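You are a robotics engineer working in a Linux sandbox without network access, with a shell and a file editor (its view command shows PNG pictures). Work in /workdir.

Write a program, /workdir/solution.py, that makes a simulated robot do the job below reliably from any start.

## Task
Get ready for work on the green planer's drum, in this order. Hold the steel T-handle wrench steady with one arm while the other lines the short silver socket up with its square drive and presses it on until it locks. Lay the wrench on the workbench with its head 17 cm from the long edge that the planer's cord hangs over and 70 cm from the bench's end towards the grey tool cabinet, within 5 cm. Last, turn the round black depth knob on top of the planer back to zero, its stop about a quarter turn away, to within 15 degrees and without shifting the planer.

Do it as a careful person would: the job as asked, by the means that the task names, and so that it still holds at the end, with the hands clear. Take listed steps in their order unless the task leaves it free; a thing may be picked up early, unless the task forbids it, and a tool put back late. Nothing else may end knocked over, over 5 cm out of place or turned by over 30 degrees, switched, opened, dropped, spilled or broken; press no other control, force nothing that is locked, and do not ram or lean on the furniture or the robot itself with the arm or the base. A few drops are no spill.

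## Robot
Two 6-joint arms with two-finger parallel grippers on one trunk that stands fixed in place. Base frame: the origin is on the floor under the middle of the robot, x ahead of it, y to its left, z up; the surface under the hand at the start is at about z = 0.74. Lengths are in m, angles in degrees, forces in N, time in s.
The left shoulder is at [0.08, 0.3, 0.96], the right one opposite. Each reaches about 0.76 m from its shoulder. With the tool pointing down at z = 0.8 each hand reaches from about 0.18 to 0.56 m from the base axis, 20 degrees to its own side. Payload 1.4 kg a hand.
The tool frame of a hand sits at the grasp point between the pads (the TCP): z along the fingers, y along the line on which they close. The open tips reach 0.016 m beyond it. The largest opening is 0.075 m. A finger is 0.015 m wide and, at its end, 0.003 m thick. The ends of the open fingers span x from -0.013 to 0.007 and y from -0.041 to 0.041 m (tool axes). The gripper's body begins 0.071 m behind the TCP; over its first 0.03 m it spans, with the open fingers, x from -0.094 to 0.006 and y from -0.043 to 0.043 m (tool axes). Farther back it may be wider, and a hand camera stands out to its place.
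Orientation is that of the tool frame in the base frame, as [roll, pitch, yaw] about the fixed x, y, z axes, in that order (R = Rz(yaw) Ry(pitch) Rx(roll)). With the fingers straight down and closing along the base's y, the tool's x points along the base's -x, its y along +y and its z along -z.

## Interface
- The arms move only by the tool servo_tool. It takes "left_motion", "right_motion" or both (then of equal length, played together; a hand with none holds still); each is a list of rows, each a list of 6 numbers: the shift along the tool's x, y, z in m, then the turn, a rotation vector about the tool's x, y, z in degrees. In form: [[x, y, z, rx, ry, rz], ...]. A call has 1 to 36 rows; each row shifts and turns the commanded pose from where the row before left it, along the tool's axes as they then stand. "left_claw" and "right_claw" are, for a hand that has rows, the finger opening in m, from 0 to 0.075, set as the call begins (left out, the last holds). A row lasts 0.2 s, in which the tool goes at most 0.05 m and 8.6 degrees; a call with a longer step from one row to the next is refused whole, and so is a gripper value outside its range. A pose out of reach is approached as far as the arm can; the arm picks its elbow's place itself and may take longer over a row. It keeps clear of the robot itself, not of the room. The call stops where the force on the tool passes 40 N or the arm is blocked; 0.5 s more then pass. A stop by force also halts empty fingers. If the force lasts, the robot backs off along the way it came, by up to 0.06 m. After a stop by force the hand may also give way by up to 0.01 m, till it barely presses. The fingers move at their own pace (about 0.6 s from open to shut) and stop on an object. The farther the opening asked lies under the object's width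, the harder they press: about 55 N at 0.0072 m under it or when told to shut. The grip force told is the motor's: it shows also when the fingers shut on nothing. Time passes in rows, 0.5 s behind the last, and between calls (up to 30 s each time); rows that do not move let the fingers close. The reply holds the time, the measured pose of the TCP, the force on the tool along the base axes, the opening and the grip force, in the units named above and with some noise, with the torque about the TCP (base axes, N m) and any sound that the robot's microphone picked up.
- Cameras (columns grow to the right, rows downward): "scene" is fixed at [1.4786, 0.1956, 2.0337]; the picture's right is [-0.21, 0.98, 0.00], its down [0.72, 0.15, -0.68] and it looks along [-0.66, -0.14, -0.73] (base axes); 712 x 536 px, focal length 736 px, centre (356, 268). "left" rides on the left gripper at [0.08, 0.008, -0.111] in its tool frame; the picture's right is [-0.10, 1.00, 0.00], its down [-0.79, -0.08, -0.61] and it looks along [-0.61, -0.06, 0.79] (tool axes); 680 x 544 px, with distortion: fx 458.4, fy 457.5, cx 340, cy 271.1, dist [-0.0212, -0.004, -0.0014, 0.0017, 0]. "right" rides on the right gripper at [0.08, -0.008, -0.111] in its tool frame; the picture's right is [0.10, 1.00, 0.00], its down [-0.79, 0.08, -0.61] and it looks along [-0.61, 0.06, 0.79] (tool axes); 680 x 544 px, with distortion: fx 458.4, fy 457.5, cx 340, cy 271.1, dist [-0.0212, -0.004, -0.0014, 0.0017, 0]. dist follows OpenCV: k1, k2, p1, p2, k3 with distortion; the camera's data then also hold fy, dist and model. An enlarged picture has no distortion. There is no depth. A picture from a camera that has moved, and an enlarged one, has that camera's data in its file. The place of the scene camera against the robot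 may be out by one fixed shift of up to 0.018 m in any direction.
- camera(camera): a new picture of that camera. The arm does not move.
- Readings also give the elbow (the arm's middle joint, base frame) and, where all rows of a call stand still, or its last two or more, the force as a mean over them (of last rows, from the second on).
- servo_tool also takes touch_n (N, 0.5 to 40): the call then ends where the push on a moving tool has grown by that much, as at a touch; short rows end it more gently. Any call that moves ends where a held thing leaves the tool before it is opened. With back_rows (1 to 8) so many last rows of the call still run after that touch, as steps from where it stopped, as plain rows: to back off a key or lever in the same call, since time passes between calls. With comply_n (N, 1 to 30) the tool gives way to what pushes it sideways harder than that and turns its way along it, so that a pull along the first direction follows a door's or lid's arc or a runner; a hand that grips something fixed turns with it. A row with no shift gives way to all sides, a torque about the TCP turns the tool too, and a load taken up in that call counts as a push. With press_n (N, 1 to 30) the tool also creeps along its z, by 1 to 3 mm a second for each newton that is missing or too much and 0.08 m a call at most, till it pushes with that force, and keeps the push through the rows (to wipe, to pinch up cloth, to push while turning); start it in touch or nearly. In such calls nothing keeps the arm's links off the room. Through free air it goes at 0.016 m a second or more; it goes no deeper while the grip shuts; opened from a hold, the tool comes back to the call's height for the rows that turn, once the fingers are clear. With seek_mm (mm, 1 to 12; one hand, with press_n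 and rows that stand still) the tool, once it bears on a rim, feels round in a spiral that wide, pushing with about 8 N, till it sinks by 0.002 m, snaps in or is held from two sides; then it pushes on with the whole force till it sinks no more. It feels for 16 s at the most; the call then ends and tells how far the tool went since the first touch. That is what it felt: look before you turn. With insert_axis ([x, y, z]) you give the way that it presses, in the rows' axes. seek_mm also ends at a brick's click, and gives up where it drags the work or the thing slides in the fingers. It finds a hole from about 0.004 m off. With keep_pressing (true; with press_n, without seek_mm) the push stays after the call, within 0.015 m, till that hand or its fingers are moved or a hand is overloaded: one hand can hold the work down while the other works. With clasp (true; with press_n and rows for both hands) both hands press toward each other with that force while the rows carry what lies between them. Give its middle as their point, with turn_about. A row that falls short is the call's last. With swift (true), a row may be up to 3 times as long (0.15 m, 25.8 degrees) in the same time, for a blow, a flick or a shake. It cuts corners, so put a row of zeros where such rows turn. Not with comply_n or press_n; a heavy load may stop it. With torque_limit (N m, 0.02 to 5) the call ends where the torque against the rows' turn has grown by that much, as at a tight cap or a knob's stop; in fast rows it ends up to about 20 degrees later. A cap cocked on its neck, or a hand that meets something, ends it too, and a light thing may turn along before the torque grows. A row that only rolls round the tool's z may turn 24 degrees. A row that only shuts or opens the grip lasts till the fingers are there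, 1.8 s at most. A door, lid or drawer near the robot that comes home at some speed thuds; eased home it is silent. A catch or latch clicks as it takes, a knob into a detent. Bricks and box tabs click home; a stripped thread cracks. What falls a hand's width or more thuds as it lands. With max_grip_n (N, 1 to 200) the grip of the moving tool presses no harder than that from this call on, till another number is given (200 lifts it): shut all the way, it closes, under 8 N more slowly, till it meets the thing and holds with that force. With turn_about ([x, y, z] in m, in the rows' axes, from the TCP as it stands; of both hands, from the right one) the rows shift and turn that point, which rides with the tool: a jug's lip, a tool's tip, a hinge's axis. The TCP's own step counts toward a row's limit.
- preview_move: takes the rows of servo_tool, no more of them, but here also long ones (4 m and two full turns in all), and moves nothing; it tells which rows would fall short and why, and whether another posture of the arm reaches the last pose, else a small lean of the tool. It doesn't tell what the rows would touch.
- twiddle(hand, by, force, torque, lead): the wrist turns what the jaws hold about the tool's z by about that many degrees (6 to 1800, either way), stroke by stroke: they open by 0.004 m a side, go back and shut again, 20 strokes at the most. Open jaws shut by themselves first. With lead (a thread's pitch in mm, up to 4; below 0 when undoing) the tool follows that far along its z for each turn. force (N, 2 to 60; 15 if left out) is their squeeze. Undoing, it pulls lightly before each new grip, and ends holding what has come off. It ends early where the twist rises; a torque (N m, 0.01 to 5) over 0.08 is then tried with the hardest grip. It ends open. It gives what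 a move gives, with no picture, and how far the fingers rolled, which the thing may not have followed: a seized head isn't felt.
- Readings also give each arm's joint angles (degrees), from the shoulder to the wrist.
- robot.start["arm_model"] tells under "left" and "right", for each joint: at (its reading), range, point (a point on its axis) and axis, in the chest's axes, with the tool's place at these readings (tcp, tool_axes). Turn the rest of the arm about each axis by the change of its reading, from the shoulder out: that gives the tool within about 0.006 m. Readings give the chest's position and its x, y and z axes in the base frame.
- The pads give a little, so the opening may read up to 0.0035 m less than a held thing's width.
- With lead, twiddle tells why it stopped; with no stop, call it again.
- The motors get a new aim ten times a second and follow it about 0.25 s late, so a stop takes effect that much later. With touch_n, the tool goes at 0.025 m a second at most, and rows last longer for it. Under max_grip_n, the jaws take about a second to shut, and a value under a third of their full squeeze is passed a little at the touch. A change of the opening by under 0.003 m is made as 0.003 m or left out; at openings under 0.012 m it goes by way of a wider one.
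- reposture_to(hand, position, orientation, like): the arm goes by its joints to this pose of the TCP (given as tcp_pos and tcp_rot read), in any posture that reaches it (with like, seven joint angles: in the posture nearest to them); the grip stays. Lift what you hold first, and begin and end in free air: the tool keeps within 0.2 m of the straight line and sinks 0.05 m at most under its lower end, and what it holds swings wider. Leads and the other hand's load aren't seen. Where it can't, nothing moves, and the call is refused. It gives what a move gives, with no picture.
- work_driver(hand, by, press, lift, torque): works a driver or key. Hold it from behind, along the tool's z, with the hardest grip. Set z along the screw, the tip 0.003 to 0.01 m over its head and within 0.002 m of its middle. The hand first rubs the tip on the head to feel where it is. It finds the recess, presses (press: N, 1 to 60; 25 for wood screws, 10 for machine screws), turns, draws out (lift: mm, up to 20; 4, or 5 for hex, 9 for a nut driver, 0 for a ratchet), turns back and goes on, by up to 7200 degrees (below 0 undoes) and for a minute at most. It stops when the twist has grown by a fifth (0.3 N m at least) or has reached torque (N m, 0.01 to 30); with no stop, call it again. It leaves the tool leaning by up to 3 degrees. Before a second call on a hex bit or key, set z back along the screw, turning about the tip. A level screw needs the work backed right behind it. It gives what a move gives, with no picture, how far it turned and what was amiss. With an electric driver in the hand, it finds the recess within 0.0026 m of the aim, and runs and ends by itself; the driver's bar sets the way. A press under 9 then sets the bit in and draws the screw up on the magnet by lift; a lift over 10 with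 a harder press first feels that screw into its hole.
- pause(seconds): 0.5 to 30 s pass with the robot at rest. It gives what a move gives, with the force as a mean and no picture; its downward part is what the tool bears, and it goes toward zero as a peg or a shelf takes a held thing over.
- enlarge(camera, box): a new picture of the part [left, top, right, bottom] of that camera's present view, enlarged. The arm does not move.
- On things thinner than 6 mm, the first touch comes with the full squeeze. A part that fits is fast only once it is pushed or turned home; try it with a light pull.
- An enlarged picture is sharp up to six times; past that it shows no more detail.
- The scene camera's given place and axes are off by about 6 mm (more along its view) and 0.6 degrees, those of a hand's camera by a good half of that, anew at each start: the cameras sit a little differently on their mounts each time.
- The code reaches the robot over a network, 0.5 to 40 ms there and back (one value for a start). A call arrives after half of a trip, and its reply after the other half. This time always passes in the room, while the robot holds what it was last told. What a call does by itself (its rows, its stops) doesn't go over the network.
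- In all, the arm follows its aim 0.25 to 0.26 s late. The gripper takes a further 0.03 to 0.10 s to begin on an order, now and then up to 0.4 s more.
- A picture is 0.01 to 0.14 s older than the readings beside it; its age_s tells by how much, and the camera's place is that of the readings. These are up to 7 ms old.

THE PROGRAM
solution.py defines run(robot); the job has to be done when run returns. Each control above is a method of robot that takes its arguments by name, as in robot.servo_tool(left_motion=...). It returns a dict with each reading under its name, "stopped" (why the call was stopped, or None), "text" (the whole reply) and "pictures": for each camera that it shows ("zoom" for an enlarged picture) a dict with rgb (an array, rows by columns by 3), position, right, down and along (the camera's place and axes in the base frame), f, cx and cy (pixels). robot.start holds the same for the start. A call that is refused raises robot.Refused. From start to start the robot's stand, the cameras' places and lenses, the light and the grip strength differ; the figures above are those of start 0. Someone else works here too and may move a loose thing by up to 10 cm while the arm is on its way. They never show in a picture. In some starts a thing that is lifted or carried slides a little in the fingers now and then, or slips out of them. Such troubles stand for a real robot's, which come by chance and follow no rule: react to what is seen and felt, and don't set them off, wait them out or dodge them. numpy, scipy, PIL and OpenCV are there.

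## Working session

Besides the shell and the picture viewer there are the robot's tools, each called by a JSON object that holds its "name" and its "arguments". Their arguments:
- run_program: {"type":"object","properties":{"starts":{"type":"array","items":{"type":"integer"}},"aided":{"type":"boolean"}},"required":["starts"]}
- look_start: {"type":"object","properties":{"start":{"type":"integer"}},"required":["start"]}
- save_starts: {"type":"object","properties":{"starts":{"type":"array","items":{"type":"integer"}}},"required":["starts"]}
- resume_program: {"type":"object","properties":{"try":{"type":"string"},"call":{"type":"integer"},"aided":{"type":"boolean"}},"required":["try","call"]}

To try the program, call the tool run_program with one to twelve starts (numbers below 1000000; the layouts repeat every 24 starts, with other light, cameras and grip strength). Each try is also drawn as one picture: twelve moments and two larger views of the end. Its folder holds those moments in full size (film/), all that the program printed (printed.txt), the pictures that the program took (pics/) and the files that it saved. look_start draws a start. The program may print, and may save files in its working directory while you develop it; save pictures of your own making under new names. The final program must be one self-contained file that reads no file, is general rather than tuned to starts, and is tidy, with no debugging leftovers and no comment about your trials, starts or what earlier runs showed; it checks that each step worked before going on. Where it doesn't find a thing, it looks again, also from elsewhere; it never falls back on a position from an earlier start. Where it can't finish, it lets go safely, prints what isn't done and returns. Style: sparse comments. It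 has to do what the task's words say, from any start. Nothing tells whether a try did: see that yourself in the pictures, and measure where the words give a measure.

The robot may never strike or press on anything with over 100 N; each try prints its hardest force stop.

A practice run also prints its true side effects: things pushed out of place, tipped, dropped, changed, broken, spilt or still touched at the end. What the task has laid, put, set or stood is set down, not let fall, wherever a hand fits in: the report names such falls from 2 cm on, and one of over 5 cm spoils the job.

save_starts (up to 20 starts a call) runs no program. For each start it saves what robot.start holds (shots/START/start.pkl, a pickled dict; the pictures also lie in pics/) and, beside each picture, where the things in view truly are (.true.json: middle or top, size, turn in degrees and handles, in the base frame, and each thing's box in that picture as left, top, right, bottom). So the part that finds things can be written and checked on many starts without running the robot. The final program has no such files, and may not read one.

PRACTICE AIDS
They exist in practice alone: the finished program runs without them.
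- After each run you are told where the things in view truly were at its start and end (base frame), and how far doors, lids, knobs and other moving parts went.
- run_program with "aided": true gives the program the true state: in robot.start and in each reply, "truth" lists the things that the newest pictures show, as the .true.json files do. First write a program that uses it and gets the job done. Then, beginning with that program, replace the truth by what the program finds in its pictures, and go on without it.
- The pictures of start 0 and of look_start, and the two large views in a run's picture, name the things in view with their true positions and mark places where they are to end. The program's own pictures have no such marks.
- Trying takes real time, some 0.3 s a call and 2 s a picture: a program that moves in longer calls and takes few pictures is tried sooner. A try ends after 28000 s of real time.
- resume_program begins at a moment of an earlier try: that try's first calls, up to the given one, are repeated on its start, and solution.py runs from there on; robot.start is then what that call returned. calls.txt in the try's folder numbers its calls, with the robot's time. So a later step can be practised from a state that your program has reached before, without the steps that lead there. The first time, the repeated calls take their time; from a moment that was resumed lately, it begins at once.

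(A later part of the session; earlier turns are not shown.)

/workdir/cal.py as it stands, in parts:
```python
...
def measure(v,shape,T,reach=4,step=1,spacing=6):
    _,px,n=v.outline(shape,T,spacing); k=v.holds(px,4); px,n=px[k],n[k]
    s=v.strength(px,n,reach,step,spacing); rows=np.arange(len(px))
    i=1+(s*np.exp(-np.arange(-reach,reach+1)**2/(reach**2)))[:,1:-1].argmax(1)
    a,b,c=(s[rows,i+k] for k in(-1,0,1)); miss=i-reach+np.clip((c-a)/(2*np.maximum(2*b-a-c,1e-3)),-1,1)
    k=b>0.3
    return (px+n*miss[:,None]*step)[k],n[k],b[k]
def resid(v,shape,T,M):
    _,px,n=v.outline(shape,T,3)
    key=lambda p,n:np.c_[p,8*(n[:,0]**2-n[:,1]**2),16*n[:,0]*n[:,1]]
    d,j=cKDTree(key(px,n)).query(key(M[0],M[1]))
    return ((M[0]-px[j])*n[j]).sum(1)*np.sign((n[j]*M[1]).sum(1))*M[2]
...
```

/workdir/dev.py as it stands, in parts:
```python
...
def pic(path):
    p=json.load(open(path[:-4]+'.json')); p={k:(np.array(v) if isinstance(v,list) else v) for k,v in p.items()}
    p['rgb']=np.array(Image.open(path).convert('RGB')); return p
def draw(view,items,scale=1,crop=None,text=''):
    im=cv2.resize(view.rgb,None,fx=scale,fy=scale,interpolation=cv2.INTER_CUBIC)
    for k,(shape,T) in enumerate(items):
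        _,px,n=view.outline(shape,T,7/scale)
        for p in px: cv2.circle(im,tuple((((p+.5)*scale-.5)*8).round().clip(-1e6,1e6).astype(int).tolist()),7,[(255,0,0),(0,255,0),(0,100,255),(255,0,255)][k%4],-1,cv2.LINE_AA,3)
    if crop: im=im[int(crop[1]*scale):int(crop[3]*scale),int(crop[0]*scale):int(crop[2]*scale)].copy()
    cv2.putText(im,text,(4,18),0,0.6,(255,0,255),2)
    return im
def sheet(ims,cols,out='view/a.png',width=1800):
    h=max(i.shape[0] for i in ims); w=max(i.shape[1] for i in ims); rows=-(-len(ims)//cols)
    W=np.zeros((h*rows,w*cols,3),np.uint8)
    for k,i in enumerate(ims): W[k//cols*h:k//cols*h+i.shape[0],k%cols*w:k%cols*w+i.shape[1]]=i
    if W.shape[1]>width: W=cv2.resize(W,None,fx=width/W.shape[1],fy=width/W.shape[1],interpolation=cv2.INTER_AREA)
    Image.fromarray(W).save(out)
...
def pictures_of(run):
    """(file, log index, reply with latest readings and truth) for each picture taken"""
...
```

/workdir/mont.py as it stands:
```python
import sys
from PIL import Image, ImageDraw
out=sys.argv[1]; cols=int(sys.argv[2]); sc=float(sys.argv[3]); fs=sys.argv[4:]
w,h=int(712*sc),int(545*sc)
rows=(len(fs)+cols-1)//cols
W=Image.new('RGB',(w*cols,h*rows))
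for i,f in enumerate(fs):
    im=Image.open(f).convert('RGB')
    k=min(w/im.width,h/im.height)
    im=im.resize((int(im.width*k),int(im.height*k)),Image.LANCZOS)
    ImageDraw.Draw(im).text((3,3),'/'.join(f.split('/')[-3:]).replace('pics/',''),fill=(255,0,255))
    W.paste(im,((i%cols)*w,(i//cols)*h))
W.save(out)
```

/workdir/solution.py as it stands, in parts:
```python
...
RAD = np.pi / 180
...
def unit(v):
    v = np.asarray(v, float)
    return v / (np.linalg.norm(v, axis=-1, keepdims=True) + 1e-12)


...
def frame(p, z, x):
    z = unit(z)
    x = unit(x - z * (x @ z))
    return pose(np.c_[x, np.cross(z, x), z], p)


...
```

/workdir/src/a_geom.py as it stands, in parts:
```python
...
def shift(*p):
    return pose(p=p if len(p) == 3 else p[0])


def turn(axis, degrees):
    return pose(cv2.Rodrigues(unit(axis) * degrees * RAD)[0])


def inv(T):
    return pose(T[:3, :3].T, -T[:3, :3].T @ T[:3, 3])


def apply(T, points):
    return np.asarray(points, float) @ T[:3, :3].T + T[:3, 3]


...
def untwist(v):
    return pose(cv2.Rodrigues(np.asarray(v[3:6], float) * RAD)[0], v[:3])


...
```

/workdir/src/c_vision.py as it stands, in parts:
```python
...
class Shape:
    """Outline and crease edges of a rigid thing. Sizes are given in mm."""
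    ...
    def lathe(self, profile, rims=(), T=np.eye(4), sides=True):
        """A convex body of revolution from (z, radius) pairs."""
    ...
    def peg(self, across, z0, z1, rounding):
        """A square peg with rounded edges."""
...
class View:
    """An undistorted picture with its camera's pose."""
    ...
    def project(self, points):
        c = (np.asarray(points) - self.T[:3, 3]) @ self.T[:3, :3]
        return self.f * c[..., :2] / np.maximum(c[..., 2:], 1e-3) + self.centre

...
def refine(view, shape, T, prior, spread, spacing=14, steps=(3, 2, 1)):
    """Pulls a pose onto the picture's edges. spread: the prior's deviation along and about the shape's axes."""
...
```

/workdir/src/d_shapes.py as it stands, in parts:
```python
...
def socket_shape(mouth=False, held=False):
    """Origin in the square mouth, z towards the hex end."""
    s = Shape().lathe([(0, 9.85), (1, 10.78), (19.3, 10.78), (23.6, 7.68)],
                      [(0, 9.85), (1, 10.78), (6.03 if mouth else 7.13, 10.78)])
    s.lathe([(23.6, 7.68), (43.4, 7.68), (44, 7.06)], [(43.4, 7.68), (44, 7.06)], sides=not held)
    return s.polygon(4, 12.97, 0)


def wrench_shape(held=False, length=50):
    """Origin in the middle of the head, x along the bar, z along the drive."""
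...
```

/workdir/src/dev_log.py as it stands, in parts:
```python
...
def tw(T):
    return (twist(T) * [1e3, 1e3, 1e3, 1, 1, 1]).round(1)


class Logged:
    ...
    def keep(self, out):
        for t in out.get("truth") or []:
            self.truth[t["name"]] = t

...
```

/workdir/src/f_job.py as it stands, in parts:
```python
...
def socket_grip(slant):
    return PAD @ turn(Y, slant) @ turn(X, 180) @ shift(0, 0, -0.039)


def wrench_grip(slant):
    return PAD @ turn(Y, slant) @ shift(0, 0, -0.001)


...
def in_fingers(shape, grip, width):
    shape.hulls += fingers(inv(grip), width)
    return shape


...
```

```bash
cd /workdir; for r in runs/019*; do sed -n '/CHECKPOINT socket/,$p' $r/notes.txt | cut -c1-230 | head -44; echo; done; python mont.py view/a.png 4 0.7 $(ls runs/019_start4/fit*.jpg | sed -n '7,12p') $(ls runs/019_start5/fit*.jpg | sed -n '7,12p')
```

```text
 29  52.9 CHECKPOINT socket
 32  57.0 find wrench 0.45 0.57 [ 0.563 -0.105  0.788] (135.46 190.00)
 34  62.1 spot right 0.49 [21.  -4.5 -0.7  2.5  0.4 -0.6]
 38  69.6 spot right 0.54 [-1.5 -1.   0.9 -0.5  0.   0.4]
 42  76.4 wrench width 25 172 0.0207 [-4.9  2.8 -5.2 -0.4 -0.2  0.2]
 43  78.9 carry margin 17.44
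 44  85.2 trim [ 0.003 -0.317 -0.168 -0.023 -0.032 -0.044]
 44  85.2 CHECKPOINT wrench
 48  93.6 peek 0.59 0.80 0.96 0.41 off -2.14 roll -22.63 W [-0.9  3.1  9.3 -0.6  0.   0.4] link [-14.6  -8.1  -2.5   7.   -3.1  -0.3]
 50  97.6 sight 0.59 0.62 read [ 0.8 -1.  13.6  0.1 -0.2 -0.1] seen [-2.7  2.1 18.8  1.4 -2.  -0.1] S [-2.9  0.6 -0.6 -0.4  2.9  0. ]
 50  97.6 CHECKPOINT aligned
 52 100.4 sight 0.51 0.50 read [ 5.3  3.4  5.5 -8.2  8.3  0.1] seen [ 6.9  5.1  5.8 -8.2  8.8  0.1] S [-0.2  0.1  0.3  0.   0.   0. ]
 54 102.6 sight 0.51 0.51 read [ 4.9  4.2  6.2 -8.5  8.3  0.1] seen [ 5.   4.9  5.1 -8.6  8.4  0.1] S [ 0.1 -0.1  0.1  0.  -0.  -0. ]
 56 104.7 sight 0.54 0.52 read [ 3.3  3.   6.9 -8.8  8.2 -0.1] seen [ 3.9  2.2  5.6 -8.6  8.1 -0.1] S [-0.1 -0.1 -0.   0.   0.  -0. ]
 57 112.9 steer [ 2.4  3.2 -3.9 -2.   2.1 -1.2] [-1.5, 5.7, -1.4] [0.6, -6.0, -3.0] 
 58 112.9 sight 0.53 0.59 read [ 2.4  3.2 -3.9 -2.   2.1 -1.2] seen [ 2.7  4.2  3.1 -2.2  2.8 -1.2] S [ 0.5 -0.   0.1 -0.1  0.3 -0. ]
 59 115.8 steer [ 1.7  2.8 22.3 -0.7  0.9 -0.5] [2.1, 1.0, -1.0] [1.3, 0.2, -5.7] 
 61 118.1 sight 0.55 0.61 read [-4.3 -2.3  6.8  8.2 -8.6 -0.6] seen [-6.8 -3.2  9.3  8.1 -9.2 -0.6] S [-0.6 -0.  -0.1  0.  -0.5  0. ]
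 63 120.3 sight 0.56 0.59 read [-3.1 -5.1  6.6  8.4 -8.6 -0. ] seen [-3.2 -5.3  6.3  8.4 -8.5 -0. ] S [-0.   0.  -0.3 -0.  -0.  -0. ]
 65 122.5 sight 0.57 0.60 read [-3.2 -2.5  6.3  8.4 -8.8 -0.1] seen [-3.1 -1.6  6.4  8.3 -8.7 -0.1] S [ 0.1 -0.   0.3  0.1  0.1  0. ]
 66 130.7 steer [-6.3 -7.5 -0.6 -2.5  1.5 -0.7] [6.7, 7.7, -1.5] [-1.4, -6.6, -4.3] 
 67 130.7 sight 0.54 0.60 read [-6.3 -7.5 -0.6 -2.5  1.5 -0.7] seen [-4.9 -8.3  2.9 -2.4  2.7 -0.7] S [ 0.2 -0.1  0.2 -0.1  0.3  0. ]
 68 133.4 steer [ 0.6 -3.2 18.1 -0.   1.4  0.1] [-4.0, -2.4, -0.4] [0.7, -1.0, -3.7] 
 70 135.7 sight 0.56 0.62 read [ 4.4 -5.4  6.8  8.3  8.3  0.2] seen [ 3.8 -5.7  5.7  9.   8.7  0.2] S [-0.3  0.2 -0.6  0.  -0.3 -0. ]
 72 137.9 sight 0.56 0.59 read [ 3.  -2.5  6.5  8.5  8.4 -0.1] seen [ 3.9 -2.6  5.7  8.5  7.9 -0.1] S [ 0.3 -0.2  0.7  0.1  0.1  0. ]
 73 146.1 steer [ 0.8 -2.4 -1.9 -2.1  2.1 -0.7] [5.7, 7.2, -2.3] [-0.9, -6.2, -5.1] 
 74 146.1 sight 0.54 0.60 read [ 0.8 -2.4 -1.9 -2.1  2.1 -0.7] seen [ 2.5 -2.2  3.6 -2.7  3.6 -0.7] S [ 0.1  0.3 -0.2  0.1  0.3 -0. ]
 75 148.8 steer [ 1.7 -4.8 18.8 -1.1  1.4 -0.7] [2.6, 0.4, -0.1] [2.5, 1.1, -4.9] 
 77 151.2 sight 0.51 0.57 read [-4.2  4.6  6.2 -8.3 -8.8 -0.4] seen [-3.4  6.2  8.9 -8.3 -8.2 -0.4] S [ 0.1  0.2 -0.2 -0.1 -0.3 -0. ]
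 79 153.3 sight 0.52 0.58 read [-3.7  5.7  6.3 -8.3 -8.8 -0.5] seen [-3.6  5.5  6.1 -8.4 -8.8 -0.5] S [-0.3 -0.  -0.1  0.   0.  -0. ]
 81 155.4 sight 0.53 0.55 read [-3.4  5.   6.5 -8.4 -8.9 -0.5] seen [-3.5  4.8  6.  -8.3 -9.1 -0.5] S [-0.  -0.2  0.1 -0.1 -0.1 -0. ]
 82 163.6 steer [-5.9  4.1 -0.6 -2.7  0.9 -1.7] [6.4, 7.6, -0.7] [-0.8, -6.9, -4.9] 
 83 163.6 sight 0.52 0.59 read [-5.9  4.1 -0.6 -2.7  0.9 -1.7] seen [-4.9  2.9  3.3 -2.9  1.9 -1.7] S [ 0.1 -0.1  0.3  0.1  0.3 -0. ]
 84 166.4 steer [-1.  -1.1 18.3 -1.1  0.4 -0.1] [2.4, 0.5, -1.2] [2.8, 0.6, -5.2] 
 86 168.7 sight 0.52 0.52 read [ 5.1  3.2  6.9 -8.2  8.3  0.1] seen [ 5.8  3.2  5.6 -8.1  7.9  0.1] S [-0.1  0.1 -0.   0.1 -0.2 -0. ]
 88 170.8 sight 0.54 0.54 read [ 5.   3.2  6.7 -8.1  8.3 -0.1] seen [ 5.3  3.3  5.7 -8.2  8.2 -0.1] S [ 0.2 -0.3 -0.1  0.  -0.1 -0. ]
 90 172.9 sight 0.54 0.54 read [ 5.5  3.6  7.3 -8.2  8.4  0.2] seen [ 5.4  3.6  6.6 -8.3  8.3  0.2] S [-0.3  0.3 -0.1  0.1  0.1 -0. ]
 91 181.1 steer [  1.3   2.9 -17.4  -0.3  -0.6  -0.8] [5.1, 4.7, -0.5] [-1.1, -4.7, -1.9] 
 92 181.1 sight 0.53 0.57 read [  1.3   2.9 -17.4  -0.3  -0.6  -0.8] seen [  2.    3.3 -11.6   1.6  -0.   -0.8] S [ 1.   0.2 -0.1  0.2 -1.1 -0. ]
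 93 183.7 steer [  0.6   2.7 -19.7   0.   -0.1  -0.8] [5.1, 17.5, -1.7] [-0.7, -16.9, -1.1] snap
 94 186.5 steer [ 4.6  1.4 -2.6  0.   1.8 -1. ] [0.8, -6.8, 0.7] [2.3, 7.2, -5.2] snap
 95 188.0 steer [ 2.9  1.3 -9.6  0.2  0.9 -0.9] [-6.7, -1.0, -1.2] [-1.0, 0.0, -5.8] snap
 96 188.0 sight 0.52 0.54 read [ 2.9  1.3 -9.6  0.2  0.9 -0.9] seen [  2.1   3.4 -13.4   1.3   0.2  -0.9] S [ 1.6 -0.2  0.3 -0.2 -2.4 -0. ]
 96 188.0 CHECKPOINT fitted

 30  54.3 CHECKPOINT socket
 33  58.7 find wrench 0.47 0.56 [ 0.502 -0.083  0.787] (134.59 190.00)
 35  64.0 spot right 0.51 [ -9.8 -18.5   3.7   4.7   1.3  -0.8]
 39  71.7 spot right 0.50 [-3.  -2.4 -1.1 -0.  -0.8  0.8]
 41  75.8 wrench width 25 180 0.0207 [ 0.1  0.9  0.3 -0.1  0.  -0.1]
 42  78.3 carry margin 17.44
 43  85.0 trim [ 0.031 -0.287 -0.158 -0.286 -0.057 -0.174]
 43  85.0 CHECKPOINT wrench
 47  93.4 peek 0.57 0.77 0.97 0.53 off 4.87 roll -30.13 W [-0.8 -0.   0.3 -0.1  0.7  0.1] link [10.7 -1.1 -3.7  1.  -4.4 -0.1]
 49  97.4 sight 0.49 0.53 read [ 0.3  0.6 12.8  0.1 -0.3 -0.1] seen [ 0.1  0.6 17.8  1.8  1.7 -0.1] S [-1.3  5.  -0.3  0.3  1.1 -0. ]
 49  97.4 CHECKPOINT aligned
 51 100.3 sight 0.51 0.52 read [ 5.3  4.9  5.2 -8.3  8.3  0.1] seen [ 8.6  4.6  7.  -8.6  5.9  0.1] S [ 0.1  0.5  0.3  0.1 -0.1 -0. ]
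 53 102.5 sight 0.51 0.51 read [ 4.8  5.5  4.5 -8.2  8.2  0.1] seen [ 6.2  6.5  4.7 -9.   8.4  0.1] S [ 0.2 -0.7 -0.4  0.1 -0.1 -0. ]
 55 104.6 sight 0.51 0.49 read [ 2.4  5.1  5.9 -8.4  8.4  0. ] seen [  1.8   4.1   3.4 -10.2   9.7   0. ] S [-0.7  0.1 -0.   0.7  2.7 -0. ]
 56 112.8 steer [ 4.   2.3 -4.2 -1.4  2.3 -0.3] [4.5, 6.9, -0.4] [-1.8, -6.2, -3.0] 
 57 112.8 sight 0.49 0.54 read [ 4.   2.3 -4.2 -1.4  2.3 -0.3] seen [ 3.5  4.8  3.4 -0.1  0.8 -0.3] S [ 0.7  0.2  0.6 -0.8 -2.3 -0. ]
 58 115.6 steer [ 2.1  5.3 23.  -1.2  1.   1.1] [-3.9, -1.2, -0.8] [5.3, 1.1, -6.5] 
 60 117.9 sight 0.47 0.55 read [-5.3 -4.2  6.6  8.  -8.5 -0.3] seen [-11.7   0.6   9.4   8.5 -10.1  -0.3] S [-0.2 -0.  -0.3 -0.1 -0.7 -0. ]
 62 120.5 sight 0.56 0.57 read [-3.3 -3.   5.9  8.5 -8.8 -0.2] seen [-3.9 -5.5  5.5  8.6 -8.6 -0.2] S [-0.   0.   0.1  0.1  0.2 -0. ]
 64 122.7 sight 0.54 0.53 read [-5.1  0.7  6.1  8.4 -8.6 -0.7] seen [-3.7  1.9  6.3  8.3 -8.7 -0.7] S [ 0.1 -0.3 -0.1  0.   0.   0. ]
 65 130.8 steer [-9.7  3.  -0.3 -2.7  1.7 -2.2] [6.0, 8.2, -0.5] [-2.2, -8.0, -4.7] 
 66 130.8 sight 0.48 0.51 read [-9.7  3.  -0.3 -2.7  1.7 -2.2] seen [-5.4  0.2  3.8 -2.7  3.4 -2.2] S [-0.1  0.  -0.1 -0.2  0.4 -0. ]
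 67 133.5 steer [ 4.6 -3.9 16.6 -0.2  1.5 -0.5] [-4.0, -0.4, -0.8] [-4.3, -0.6, -2.6] 
 69 135.8 sight 0.56 0.56 read [ 1.9 -3.3  4.8  8.3  8.  -0. ] seen [  0.9 -10.8   4.1   9.7   7.6  -0. ] S [-0.2  0.1  0.3  0.1 -0.2 -0. ]
 71 138.4 sight 0.57 0.54 read [ 5.6 -3.5  4.4  8.6  8.1  0.5] seen [ 7.1 -4.   3.8  8.7  8.8  0.5] S [ 0.2 -0.1 -0.2  0.1  0.2  0. ]
 73 140.6 sight 0.55 0.54 read [ 3.1 -2.6  5.3  8.4  8.3  0.1] seen [ 3.7 -1.2  4.1  8.2  8.3  0.1] S [-0.1  0.   0.  -0.   0.1  0. ]
 74 148.8 steer [-2.1 -2.8 -2.7 -2.4  2.3 -0.9] [1.7, 9.2, -0.4] [-0.1, -5.7, -4.4] 
 75 148.8 sight 0.52 0.54 read [-2.1 -2.8 -2.7 -2.4  2.3 -0.9] seen [ 2.5  1.   4.1 -3.3  4.  -0.9] S [ 0.3 -0.   0.1 -0.  -0.1  0. ]
 76 151.6 steer [ 6.3  1.2 19.6 -1.9  2.  -0.2] [-0.9, -0.5, -1.4] [0.8, -0.5, -3.9] 
 78 154.2 sight 0.49 0.49 read [-4.3  7.3  4.6 -8.2 -8.7 -0.2] seen [ 0.4 12.6  6.1 -8.3 -7.5 -0.2] S [-0.5  0.   0.3 -0.1 -0.2  0. ]
 80 156.7 sight 0.42 0.51 read [-4.8  6.   5.3 -8.5 -8.6 -0.2] seen [-7.3  5.1  4.  -6.9 -9.4 -0.2] S [ 0.2 -0.1 -0.1 -0.  -0.   0. ]
 82 159.1 sight 0.43 0.47 read [-3.3  4.8  4.1 -8.4 -8.5 -0.2] seen [-0.1 11.1  8.8 -8.7 -7.8 -0.2] S [-0.   0.1 -0.3 -0.  -0.  -0. ]
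 83 167.3 steer [-4.3 11.5  1.9 -2.9  2.8 -2.8] [3.6, 8.4, 0.7] [-0.6, -8.1, -2.9] 
 84 167.3 sight 0.47 0.48 read [-4.3 11.5  1.9 -2.9  2.8 -2.8] seen [-3.7  7.4  5.1 -6.2  4.3 -2.8] S [-0.1 -0.1  0.2  0.   0.2 -0. ]
 85 170.1 steer [-1.  -2.5 17.  -4.4  1.7  0.7] [0.4, -0.6, -1.1] [2.2, 1.2, -6.0] 
 87 172.4 sight 0.49 0.53 read [ 2.5  5.5  7.5 -8.7  8.7 -0.1] seen [  1.9  -1.7   5.5 -11.    9.8  -0.1] S [ 0.   0.2 -0.3  0.2 -0.  -0. ]
 89 174.7 sight 0.52 0.52 read [ 3.   0.2  6.6 -9.4  9.   0.6] seen [ 2.8 -0.2  4.9 -9.3  8.7  0.6] S [-0.2  0.1  0.3 -0.1  0.   0. ]
 91 176.8 sight 0.53 0.47 read [ 6.   0.4  5.6 -9.   8.5  1. ] seen [ 6.3  0.2  4.7 -8.8  8.3  1. ] S [ 0.3 -0.2 -0.1  0.1 -0.1 -0. ]
 92 184.9 steer [ 5.5 -1.3 -2.8 -2.2  2.9 -0.6] [6.0, 7.5, -0.9] [-1.2, -7.6, -4.3] 
 93 184.9 sight 0.50 0.56 read [ 5.5 -1.3 -2.8 -2.2  2.9 -0.6] seen [ 5.2 -0.1  3.9 -2.5  3.  -0.6] S [-0.1  0.1  0.1 -0.1 -0.  -0. ]
 94 187.7 steer [ 1.1 -2.4 18.4 -0.7  0.4  1.2] [-0.7, -0.2, -0.8] [2.8, -0.3, -3.8] 
 96 190.0 sight 0.42 0.52 read [-5.2 -1.7  3.8  8.1 -8.7 -0.1] seen [-11.3   4.2   6.5   7.6 -10.1  -0.1] S [-0.1 -0.1  0.2 -0.1 -0.1 -0. ]
 98 192.5 sight 0.55 0.55 read [-4.3 -5.4  4.8  8.1 -8.4 -0.2] seen [-5.3 -8.1  3.9  8.3 -8.6 -0.2] S [-0.   0.  -0.2 -0.   0.1  0. ]
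100 194.7 sight 0.55 0.56 read [-2.6 -6.2  4.8  8.4 -8.5  0.9] seen [-2.1 -6.7  3.5  8.5 -8.5  0.9] S [-0.1  0.1  0.3  0.1  0.  -0. ]
```

View /workdir/view/a.png

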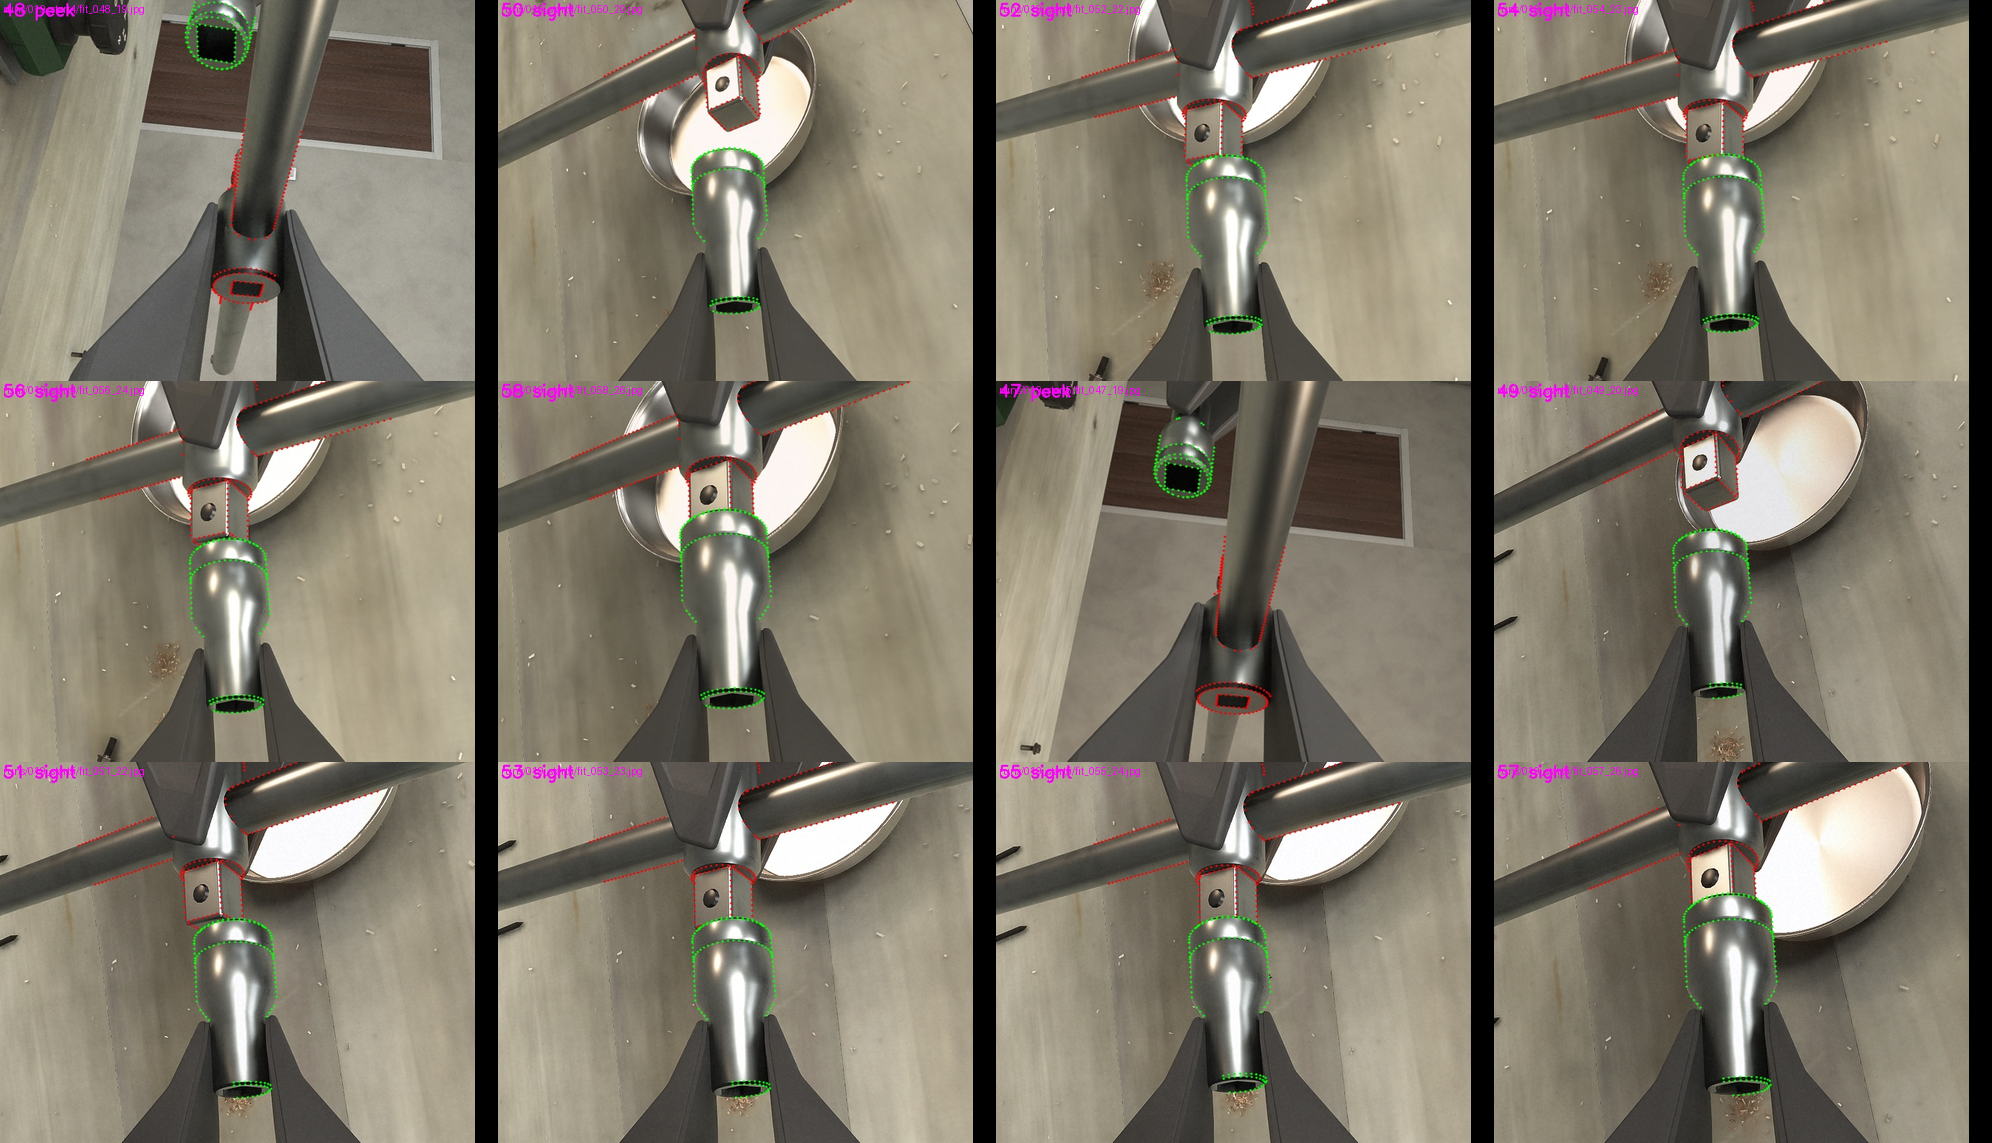

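```bash
cd /workdir; cat >> dev.py <<'E'
def fits_of(run):
    """call, name, View, poses for each noted fit"""
    out=[]; P={i:f for f,i,c,st,tr in pictures_of(run)}; F=pickle.load(open(f'runs/{run}/fits.pkl','rb'))
    base=F[0][0]-min(P,key=lambda i:np.abs(View(pic(P[i])).T-F[0][2]).sum()) if F else 0
    for n,name,T,poses,covers in F:
        v=View(pic(P[n-base])); v.covers=covers; out.append((n,name,v,poses))
    return out
E
cat > h1.py <<'E'
exec(open('dev.py').read()); exec(open('src/f_job.py').read())
F={f[0]:f for f in fits_of('019_start4')}
ims=[]
WR=in_fingers(wrench_shape(True),wrench_grip(25),.0205); SO=socket_shape(held=True)
for n in (50,96):
    _,_,v,(W,S)=F[n]
    v.covers=v.covers[:2]
    p=v.project(apply(W,[0,0,.035])); print(v.f,np.linalg.norm(W[:3,3]-v.T[:3,3]),np.linalg.norm(S[:3,3]-v.T[:3,3]), apply(inv(W),v.T[:3,3]))
    ims.append(draw(v,[(WR,W),(SO,S)],3,[max(0,p[0]-150),max(0,p[1]-170),p[0]+150,p[1]+260]))
sheet(ims,2)
E
python h1.py
```

```text
738.3 0.19370642198317814 0.16154208181541865 [0.06 0.12 0.14]
923.7 0.17201802821801584 0.15957913649586433 [0.07 0.13 0.09]
```

View /workdir/view/a.png

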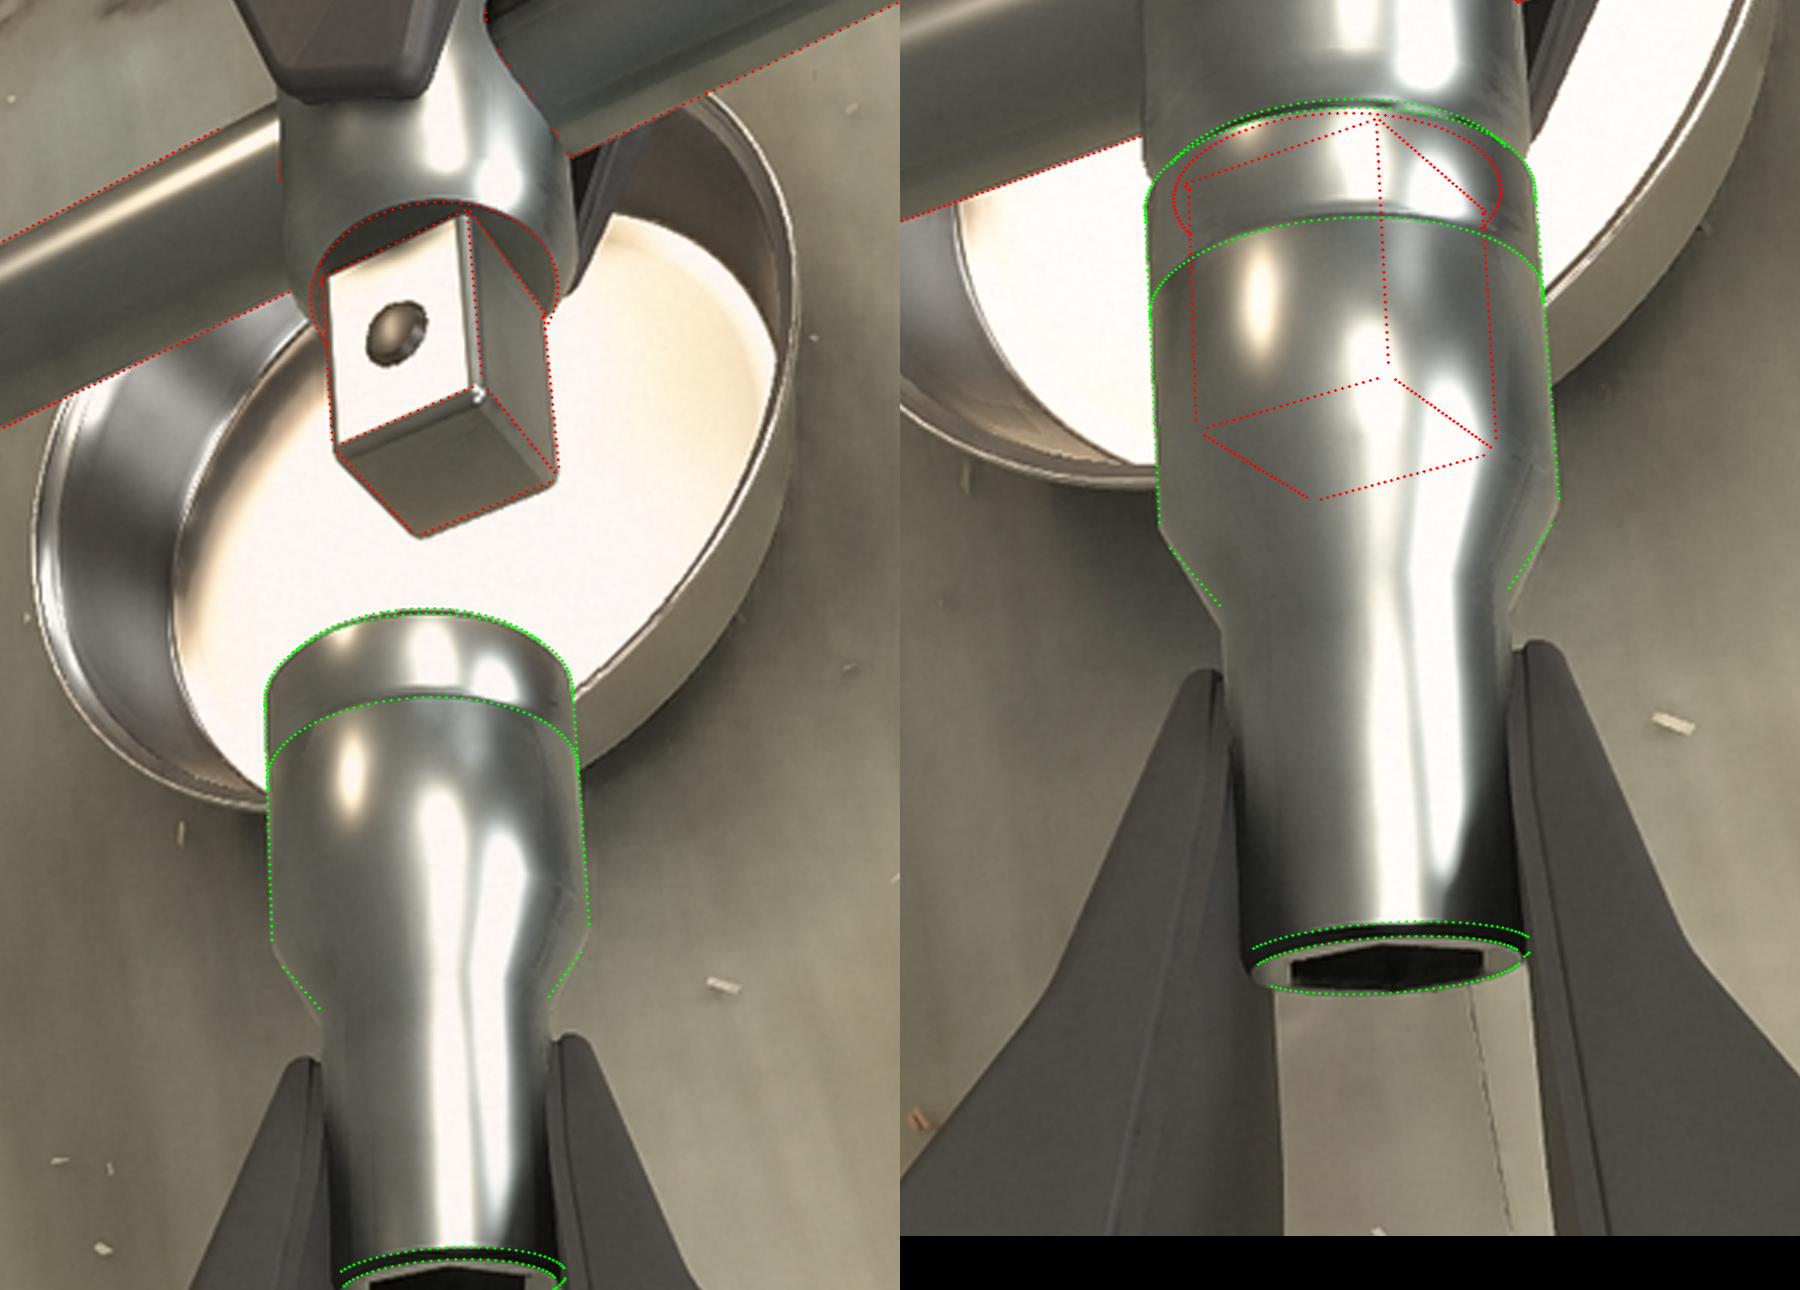

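```bash
cd /workdir; grep -l seek_mm runs/*/solution.py; cat > h2.py <<'E'
exec(open('dev.py').read()); exec(open('src/f_job.py').read())
cv2.setNumThreads(1)
def true_mid(tr):
    b,h,s=tr['t-handle bar'],tr['sliding t-handle'],tr['ten millimetre socket']
    x=unit(b['axis']); x=x*-np.sign(x[0]); y0=unit(Z-x*x[2]); z0=np.cross(x,y0)
    a=np.arcsin(np.cos(h['tilt']*RAD)/y0[2]); z=z0*np.cos(a)+y0*np.sin(a)
    W=frame(np.array(b['centre'])-np.array(b['axis'])*b['now'],z,x)
    return apply(inv(W),s['centre'])*1e3
def data(runs):
    D=[]
    for run in runs:
        P=pictures_of(run); F=fits_of(run); base=F[0][0]-min(P,key=lambda p:np.abs(View(pic(p[0])).T-F[0][2].T).sum())[1]
        TR={p[1]+base:p[4] for p in P}
        for n,name,v,poses in F:
            if name=='sight': D.append(dict(run=run,n=n,v=v,W=poses[0],S=poses[1],true=true_mid(TR[n])))
    return D
def err(d,W,S):
    e=apply(inv(W)@S,[0,0,.022])*1e3-d['true']; ray=unit(apply(inv(W),d['v'].T[:3,3])-[0,0,.04])
    return e@ray, e-ray*(e@ray)
if __name__=='__main__':
    D=data(['019_start4','019_start5'])
    for run in ('019_start4','019_start5'):
        E=[err(d,d['W'],d['S']) for d in D if d['run']==run]
        print(run,np.array([e[0] for e in E]).round(1),np.mean([e[1] for e in E],0),np.std([e[1] for e in E],0))
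E
python h2.py
```

```text
019_start4 [3.9 5.9 5.4 5.7 5.3 4.3 4.2 4.8 3.6 4.4 3.8 5.5 5.2 5.5 4.4 3.9 5.  4.9 5.1 5.3 4.4] [ 1.32 -1.19  1.04] [0.52 0.3  0.5 ]
019_start5 [ 3.4  6.3  8.5  7.4  7.2  4.5  3.5  5.2  5.1  4.5  3.7  4.4  6.1  5.   2.3 10.8  9.8  8.1  6.9  6.3  6.4  5.9  3.8  4.2  6.7  4.2  5.8  4.6  6.1  4.3  4.8  2.4  8.2] [ 1.74 -1.37  0.92] [0.6  0.37 0.53]
```

```bash
cd /workdir; cat > h3.py <<'E'
exec(open('h2.py').read().split("if __name__")[0])
D=data(['019_start4','019_start5'])
def variant(name):
    s=wrench_shape(True)
    if name=='bar': s.fillets=[]; s.lines=[]; s.rings=[]
    if name=='nobar': s.cones=[]
    if name=='noseam': s.lines=s.lines[:8]
    if name=='nolines': s.lines=[]
    if name=='noring': s.rings=[]
    if name=='sides': s.cones+=wrench_shape().cones[1:3]
    if name=='long': s=wrench_shape(True,100)
    return in_fingers(s,wrench_grip(25),.0205)
def tones(v,p):
    mix = np.array([[0.3, 0.55, 0.15], [0.6, -0.6, 0], [0.3, 0.3, -0.6]], np.float32)
    v.tones=cv2.transform(350*((v.rgb.astype(np.float32)+8)/263)**p,mix); v.blurred={}
for p in (.5,1,1.6):
  for d in D: tones(d['v'],p); c=d['v'].covers; d['v'].covers=c[:2]; d['S1']=refine(d['v'],in_fingers(socket_shape(held=True),socket_grip(40),.0146),d['S'],d['S'],[.005]*3+[3,3,.01],6,(1,)).T; d['v'].covers=c
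  print(p,'socket moved',np.mean([np.linalg.norm(d['S1'][:3,3]-d['v'].T[:3,3])-np.linalg.norm(d['S'][:3,3]-d['v'].T[:3,3]) for d in D])*1e3)
  for name in ('all','bar','nobar','nolines','noring','sides','long') if p==.5 else ('all','long'):
    sh=variant(name); out=[]
    for run in ('019_start4','019_start5'):
        E=np.array([err(d,refine(d['v'],sh,d['W'],d['W'],[.008]*3+[3,3,3],6,(1,)).T,d['S1'])[0] for d in D if d['run']==run]); out+=[E.mean(),E.std()]
    print('  ',name,np.round(out,1))
E
python h3.py; python - <<'E'
import json
for t in json.load(open('/workdir/shots/0/pics/000_scene.true.json'))['things']:
    if 'sock' in t['name'] or 'handle' in t['name']: print(t)
E
```

```text
0.5 socket moved 0.03209530847655601
   all [4.7 0.7 5.6 2.1]
   bar [5.  0.5 6.7 5. ]
   nobar [2.9 2.5 6.1 4.2]
   nolines [3.9 0.6 4.4 1.6]
   noring [5.4 0.6 6.5 2.1]
   sides [4.5 0.7 5.4 2. ]
   long [5.2 0.5 5.3 1.6]
1 socket moved -0.015069977797161925
   all [4.7 0.7 5.6 2.1]
   long [5.2 0.5 5.3 1.6]
1.6 socket moved -0.06651931068635367
   all [4.7 0.7 5.7 2.1]
   long [5.2 0.5 5.3 1.6]
{'name': 'sliding t-handle', 'centre': [0.543, -0.157, 0.781], 'size': [0.022, 0.022, 0.048], 'yaw': -45.0, 'tilt': 165, 'foot_top_z': [0.756, 0.807], 'box': [283, 318, 294, 335]}
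{'name': 'ten millimetre socket', 'centre': [0.47, -0.3, 0.762], 'size': [0.022, 0.022, 0.044], 'yaw': -90.0, 'tilt': 0, 'foot_top_z': [0.74, 0.784], 'box': [232, 289, 242, 307]}
{'name': 't-handle bar', 'centre': [0.543, -0.154, 0.788], 'moves': 'slides', 'axis': [0.71, -0.71, 0.0], 'now': -0.0, 'shut_open': [0.115, -0.111], 'box': [232, 296, 343, 355]}
```

```bash
cd /workdir; cat > h4.py <<'E'
exec(open('cal.py').read().split("def search")[0])
exec(open('h2.py').read().split("if __name__")[0].split("\n",1)[1]); exec(open('src/f_job.py').read())
D=data(['019_start4','019_start5'])
D=[d for d in D if abs(err(d,d['W'],d['S'])[0]-5)<1.6]
def make(P):
    s = Shape().lathe([(-17, 10), (-16, P['head']), (P['seat']-2, P['head']), (P['seat'], P['sr'])], [(P['seat'], P['sr'])])
    s.cones=s.cones[1:]
    s.peg(P['peg'], P['seat'], P['tip'], 0.7).lathe([(-70, P['bar']), (70, P['bar'])], T=turn(Y, 90))
    return in_fingers(s,wrench_grip(25),.0205)
P=dict(head=11,seat=16,sr=9.3,peg=12.6,tip=31,bar=6.4); free=list(P); P0=dict(P)
for d in D:
    eye=d['v'].T[:3,3]; ray=unit(eye-d['W'][:3,3]); d['T']=shift(ray*4.9e-3*1.03)@d['W']
for step in (2,1,1,1):
    S=make(P); SP=[make(dict(P,**{f:P[f]+.02})) for f in free]
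    H=np.eye(6)*1.; g=-np.array([P[f]-P0[f] for f in free])*1.; keep=[]
    for d in D:
        v,T=d['v'],d['T']; M=measure(v,S,T,3,step); r=resid(v,S,T,M); h=np.array([2e-5]*3+[.05]*3)
        A=np.array([(resid(v,S,T@untwist(e*h),M)-r) for e in np.eye(6)]).T
        B=np.array([(resid(v,s,T,M)-r)/0.02 for s in SP]).T
        bad=(abs(A).max(1)>1.5)|(abs(B).max(1)*0.02>1.0); w=(~bad)/(1+(r/(0.6*step))**2)
        e0=err(d,T,d['S'])[0]; a=np.array([err(d,T@untwist(e*h),d['S'])[0]-e0 for e in np.eye(6)])
        Haa=(A.T*w)@A+np.diag((h/([.003]*3+[3]*3))**2)+np.outer(a,a)*20; Hab=(A.T*w)@B; ga=-(A.T*w)@r-a*e0*20
        K=np.linalg.solve(Haa,np.c_[Hab,ga]); H+=(B.T*w)@B-Hab.T@K[:,:-1]; g+=-(B.T*w)@r-Hab.T@K[:,-1]; keep.append((K,h)); d['rms']=np.sqrt((w*r*r).sum()/w.sum())
    dp=np.linalg.solve(H,g)
    for f,x in zip(free,dp): P[f]=round(float(P[f]+x),3)
    for d,(K,h) in zip(D,keep): d['T']=d['T']@untwist((K[:,-1]-K[:,:-1]@dp)*h)
    print(P,np.mean([d['rms'] for d in D]),np.mean([err(d,d['T'],d['S'])[0] for d in D]),flush=True)
for d in D: print(d['run'][-1],d['n'],tw(shift(0,0,-P['tip']/1e3)@inv(d['T'])@d['S'])[:3],end=' | ')
E
python h4.py
```

```text
{'head': 10.776, 'seat': 16.019, 'sr': 9.33, 'peg': 12.377, 'tip': 30.954, 'bar': 6.272} 0.985875531403198 0.0011393061090517209
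{'head': 10.769, 'seat': 15.939, 'sr': 9.328, 'peg': 12.34, 'tip': 30.917, 'bar': 6.241} 0.4124264126232462 -8.51430548104224e-05
{'head': 10.764, 'seat': 15.927, 'sr': 9.337, 'peg': 12.323, 'tip': 30.897, 'bar': 6.236} 0.35451071147065033 -0.0002028181924653198
{'head': 10.759, 'seat': 15.937, 'sr': 9.346, 'peg': 12.316, 'tip': 30.881, 'bar': 6.237} 0.35081846614233547 -0.000722088726075134
4 50 [-3.84 -0.5  16.21] | 4 52 [4.46 0.63 3.49] | 4 54 [2.84 0.77 2.99] | 4 56 [ 1.63 -2.04  3.32] | 4 58 [0.56 0.38 0.17] | 4 61 [-7.84 -5.67  6.19] | 4 63 [-4.32 -7.72  3.26] | 4 65 [-4.31 -4.39  3.03] | 4 67 [ -6.31 -10.83   0.73] | 4 70 [ 1.89 -8.28  2.96] | 4 72 [ 2.27 -4.89  3.26] | 4 74 [ 0.43 -5.93  0.72] | 4 77 [-4.82  2.26  6.27] | 4 79 [-5.12  1.37  3.27] | 4 81 [-4.7   1.42  3.73] | 4 83 [-6.4   0.01  1.14] | 4 86 [ 3.76 -0.65  3.49] | 4 88 [ 3.26 -0.5   3.7 ] | 4 90 [ 3.37 -0.43  4.49] | 4 92 [ -0.19  -0.38 -14.44] | 4 96 [  0.11   0.16 -15.6 ] | 5 49 [-1.46 -1.42 15.72] | 5 51 [5.91 0.03 4.76] | 5 60 [-12.57  -2.21   5.99] | 5 62 [-4.84 -7.58  2.95] | 5 64 [-4.93 -1.34  2.79] | 5 66 [-7.32 -3.52  1.19] | 5 69 [ -0.97 -13.36   1.29] | 5 71 [ 5.36 -6.21  1.56] | 5 73 [ 1.76 -3.92  1.52] | 5 75 [ 0.15 -3.36  1.18] | 5 78 [-1.15  8.75  3.7 ] | 5 91 [ 3.8  -4.43  2.42] | 5 93 [ 2.66 -4.56  0.76] | 5 96 [-12.25   0.19   2.19] | 5 98 [ -6.28 -10.46   0.95] | 5 100 [-3.16 -9.3   0.41] | 5 105 [ -0.01 -13.51   3.28] | 5 107 [ 1.44 -3.94  1.18] | 5 109 [ 0.45 -5.81  1.09] | 5 111 [-0.02 -5.59  0.73] | 5 114 [-2.06  6.35  3.66] | 5 116 [-5.49  1.13  1.59] | 
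```

```bash
cd /workdir; cat > lg.py <<'E'
import sys,pickle,numpy as np
log=pickle.load(open(f'runs/{sys.argv[1]}/log.pkl','rb')); h=sys.argv[2]
for i in range(int(sys.argv[3]),min(len(log),int(sys.argv[4])+1)):
    n,kw,o=log[i]
    if h+'_tcp_pos' in o: print(i,n,len(kw.get(h+'_motion',[])),o['time_s'],o[h+'_tcp_pos'],o[h+'_tcp_rot'],'F',o[h+'_force'],'q',o[h+'_joint angles'],o[h+'_grip_width'],o.get('heard',''),(o['stopped'] or '')[:60])
    else: print(i,n)
E
python lg.py 019_start4 right 33 44; python lg.py 019_start5 right 34 43; python mont.py view/a.png 4 0.7 $(ls runs/019_start4/fit*.jpg | sed -n '5,6p') $(ls runs/019_start5/fit*.jpg | sed -n '5,6p')
```

```text
33 servo_tool 14 62.1 [0.5234, -0.1087, 0.8689] [170.8, 25.0, 166.4] F [-0.6, 0.8, 0.0] q [21.9, 38.8, 0.0, 79.4, 36.0, 96.5, 32.0] 0.0496  
34 enlarge
35 servo_tool 19 67.0 [0.5372, -0.0868, 0.8087] [171.0, 24.7, 131.8] F [0.5, 1.3, 0.4] q [26.3, 52.0, 0.0, 69.1, 42.7, 110.8, 69.5] 0.0496  
36 servo_tool 4 68.3 [0.5331, -0.0873, 0.8025] [171.3, 24.7, 132.4] F [8.0, 4.4, -1.8] q [26.5, 51.8, 0.0, 71.0, 41.2, 110.8, 69.3] 0.0496  
37 servo_tool 4 69.6 [0.536, -0.0864, 0.809] [171.0, 24.8, 132.2] F [-2.2, -1.9, -0.5] q [26.4, 51.7, 0.0, 69.5, 42.5, 110.9, 69.3] 0.0496  
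38 enlarge
39 servo_tool 7 72.0 [0.5427, -0.0898, 0.7961] [170.9, 24.9, 132.0] F [-0.5, 0.0, -0.1] q [25.8, 53.7, 0.0, 69.0, 40.6, 110.8, 68.7] 0.0496  
40 servo_tool 4 73.4 [0.5368, -0.0932, 0.7888] [172.0, 24.5, 132.0] F [-6.1, -2.4, 0.2] q [25.7, 53.8, 0.0, 70.2, 40.6, 110.8, 69.1] 0.0496  
41 servo_tool 4 74.7 [0.5457, -0.0895, 0.7969] [170.1, 24.9, 131.2] F [-0.6, 0.3, 0.7] q [25.6, 53.8, 0.0, 68.8, 40.2, 110.6, 69.0] 0.0496  
42 servo_tool 5 76.4 [0.5436, -0.0916, 0.7996] [170.7, 24.9, 131.6] F [-3.6, -1.1, 1.5] q [25.6, 53.3, 0.0, 68.8, 41.1, 110.8, 68.8] 0.0207  
43 servo_tool 10 78.9 [0.5422, -0.0932, 0.8682] [170.8, 24.9, 131.3] F [2.7, 1.9, -5.3] q [25.5, 48.9, 0.0, 61.0, 53.6, 110.9, 69.1] 0.0207  
44 servo_tool 29 85.2 [0.4658, 0.0367, 0.9609] [90.7, -0.3, 146.9] F [-1.7, -0.6, -1.3] q [26.2, 36.4, 0.0, 123.2, -68.8, 59.3, 89.9] 0.0207  
34 servo_tool 15 64.0 [0.4651, -0.0728, 0.8729] [179.0, 25.5, 169.1] F [1.0, 0.3, 0.8] q [31.7, 34.6, 0.0, 84.3, 41.1, 106.2, 39.5] 0.0498  
35 enlarge
36 servo_tool 19 69.0 [0.4893, -0.0931, 0.807] [179.3, 25.1, 134.7] F [5.5, 3.3, 0.9] q [29.2, 48.6, 0.0, 74.9, 48.7, 114.0, 72.8] 0.0498  
37 servo_tool 4 70.4 [0.4848, -0.0961, 0.8041] [-179.4, 24.8, 135.2] F [-2.0, -0.6, 0.8] q [29.2, 48.8, 0.0, 75.1, 49.5, 113.9, 72.7] 0.0498  
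38 servo_tool 4 71.7 [0.4898, -0.0927, 0.805] [179.5, 25.1, 135.1] F [1.2, 0.9, -0.5] q [29.2, 49.0, 0.0, 74.7, 48.5, 113.9, 72.3] 0.0498  
39 enlarge
40 servo_tool 7 74.1 [0.4934, -0.1016, 0.7922] [179.8, 25.0, 134.7] F [-3.9, -2.4, 0.6] q [28.1, 50.1, 0.0, 75.6, 46.5, 113.8, 71.7] 0.0498  
41 servo_tool 5 75.8 [0.4932, -0.1019, 0.7923] [179.9, 25.0, 134.7] F [-0.9, 0.3, 0.6] q [28.1, 50.1, 0.0, 75.7, 46.5, 113.9, 71.7] 0.0207  
42 servo_tool 10 78.3 [0.4939, -0.1025, 0.8681] [179.5, 25.1, 134.7] F [0.6, 0.7, -3.6] q [28.0, 44.7, 0.0, 67.5, 59.6, 113.8, 71.4] 0.0207  
43 servo_tool 31 85.0 [0.4649, 0.038, 0.961] [90.6, -0.2, 147.2] F [-1.3, -0.6, -2.5] q [26.4, 36.5, 0.0, 123.1, -68.9, 59.2, 89.9] 0.0207  
```

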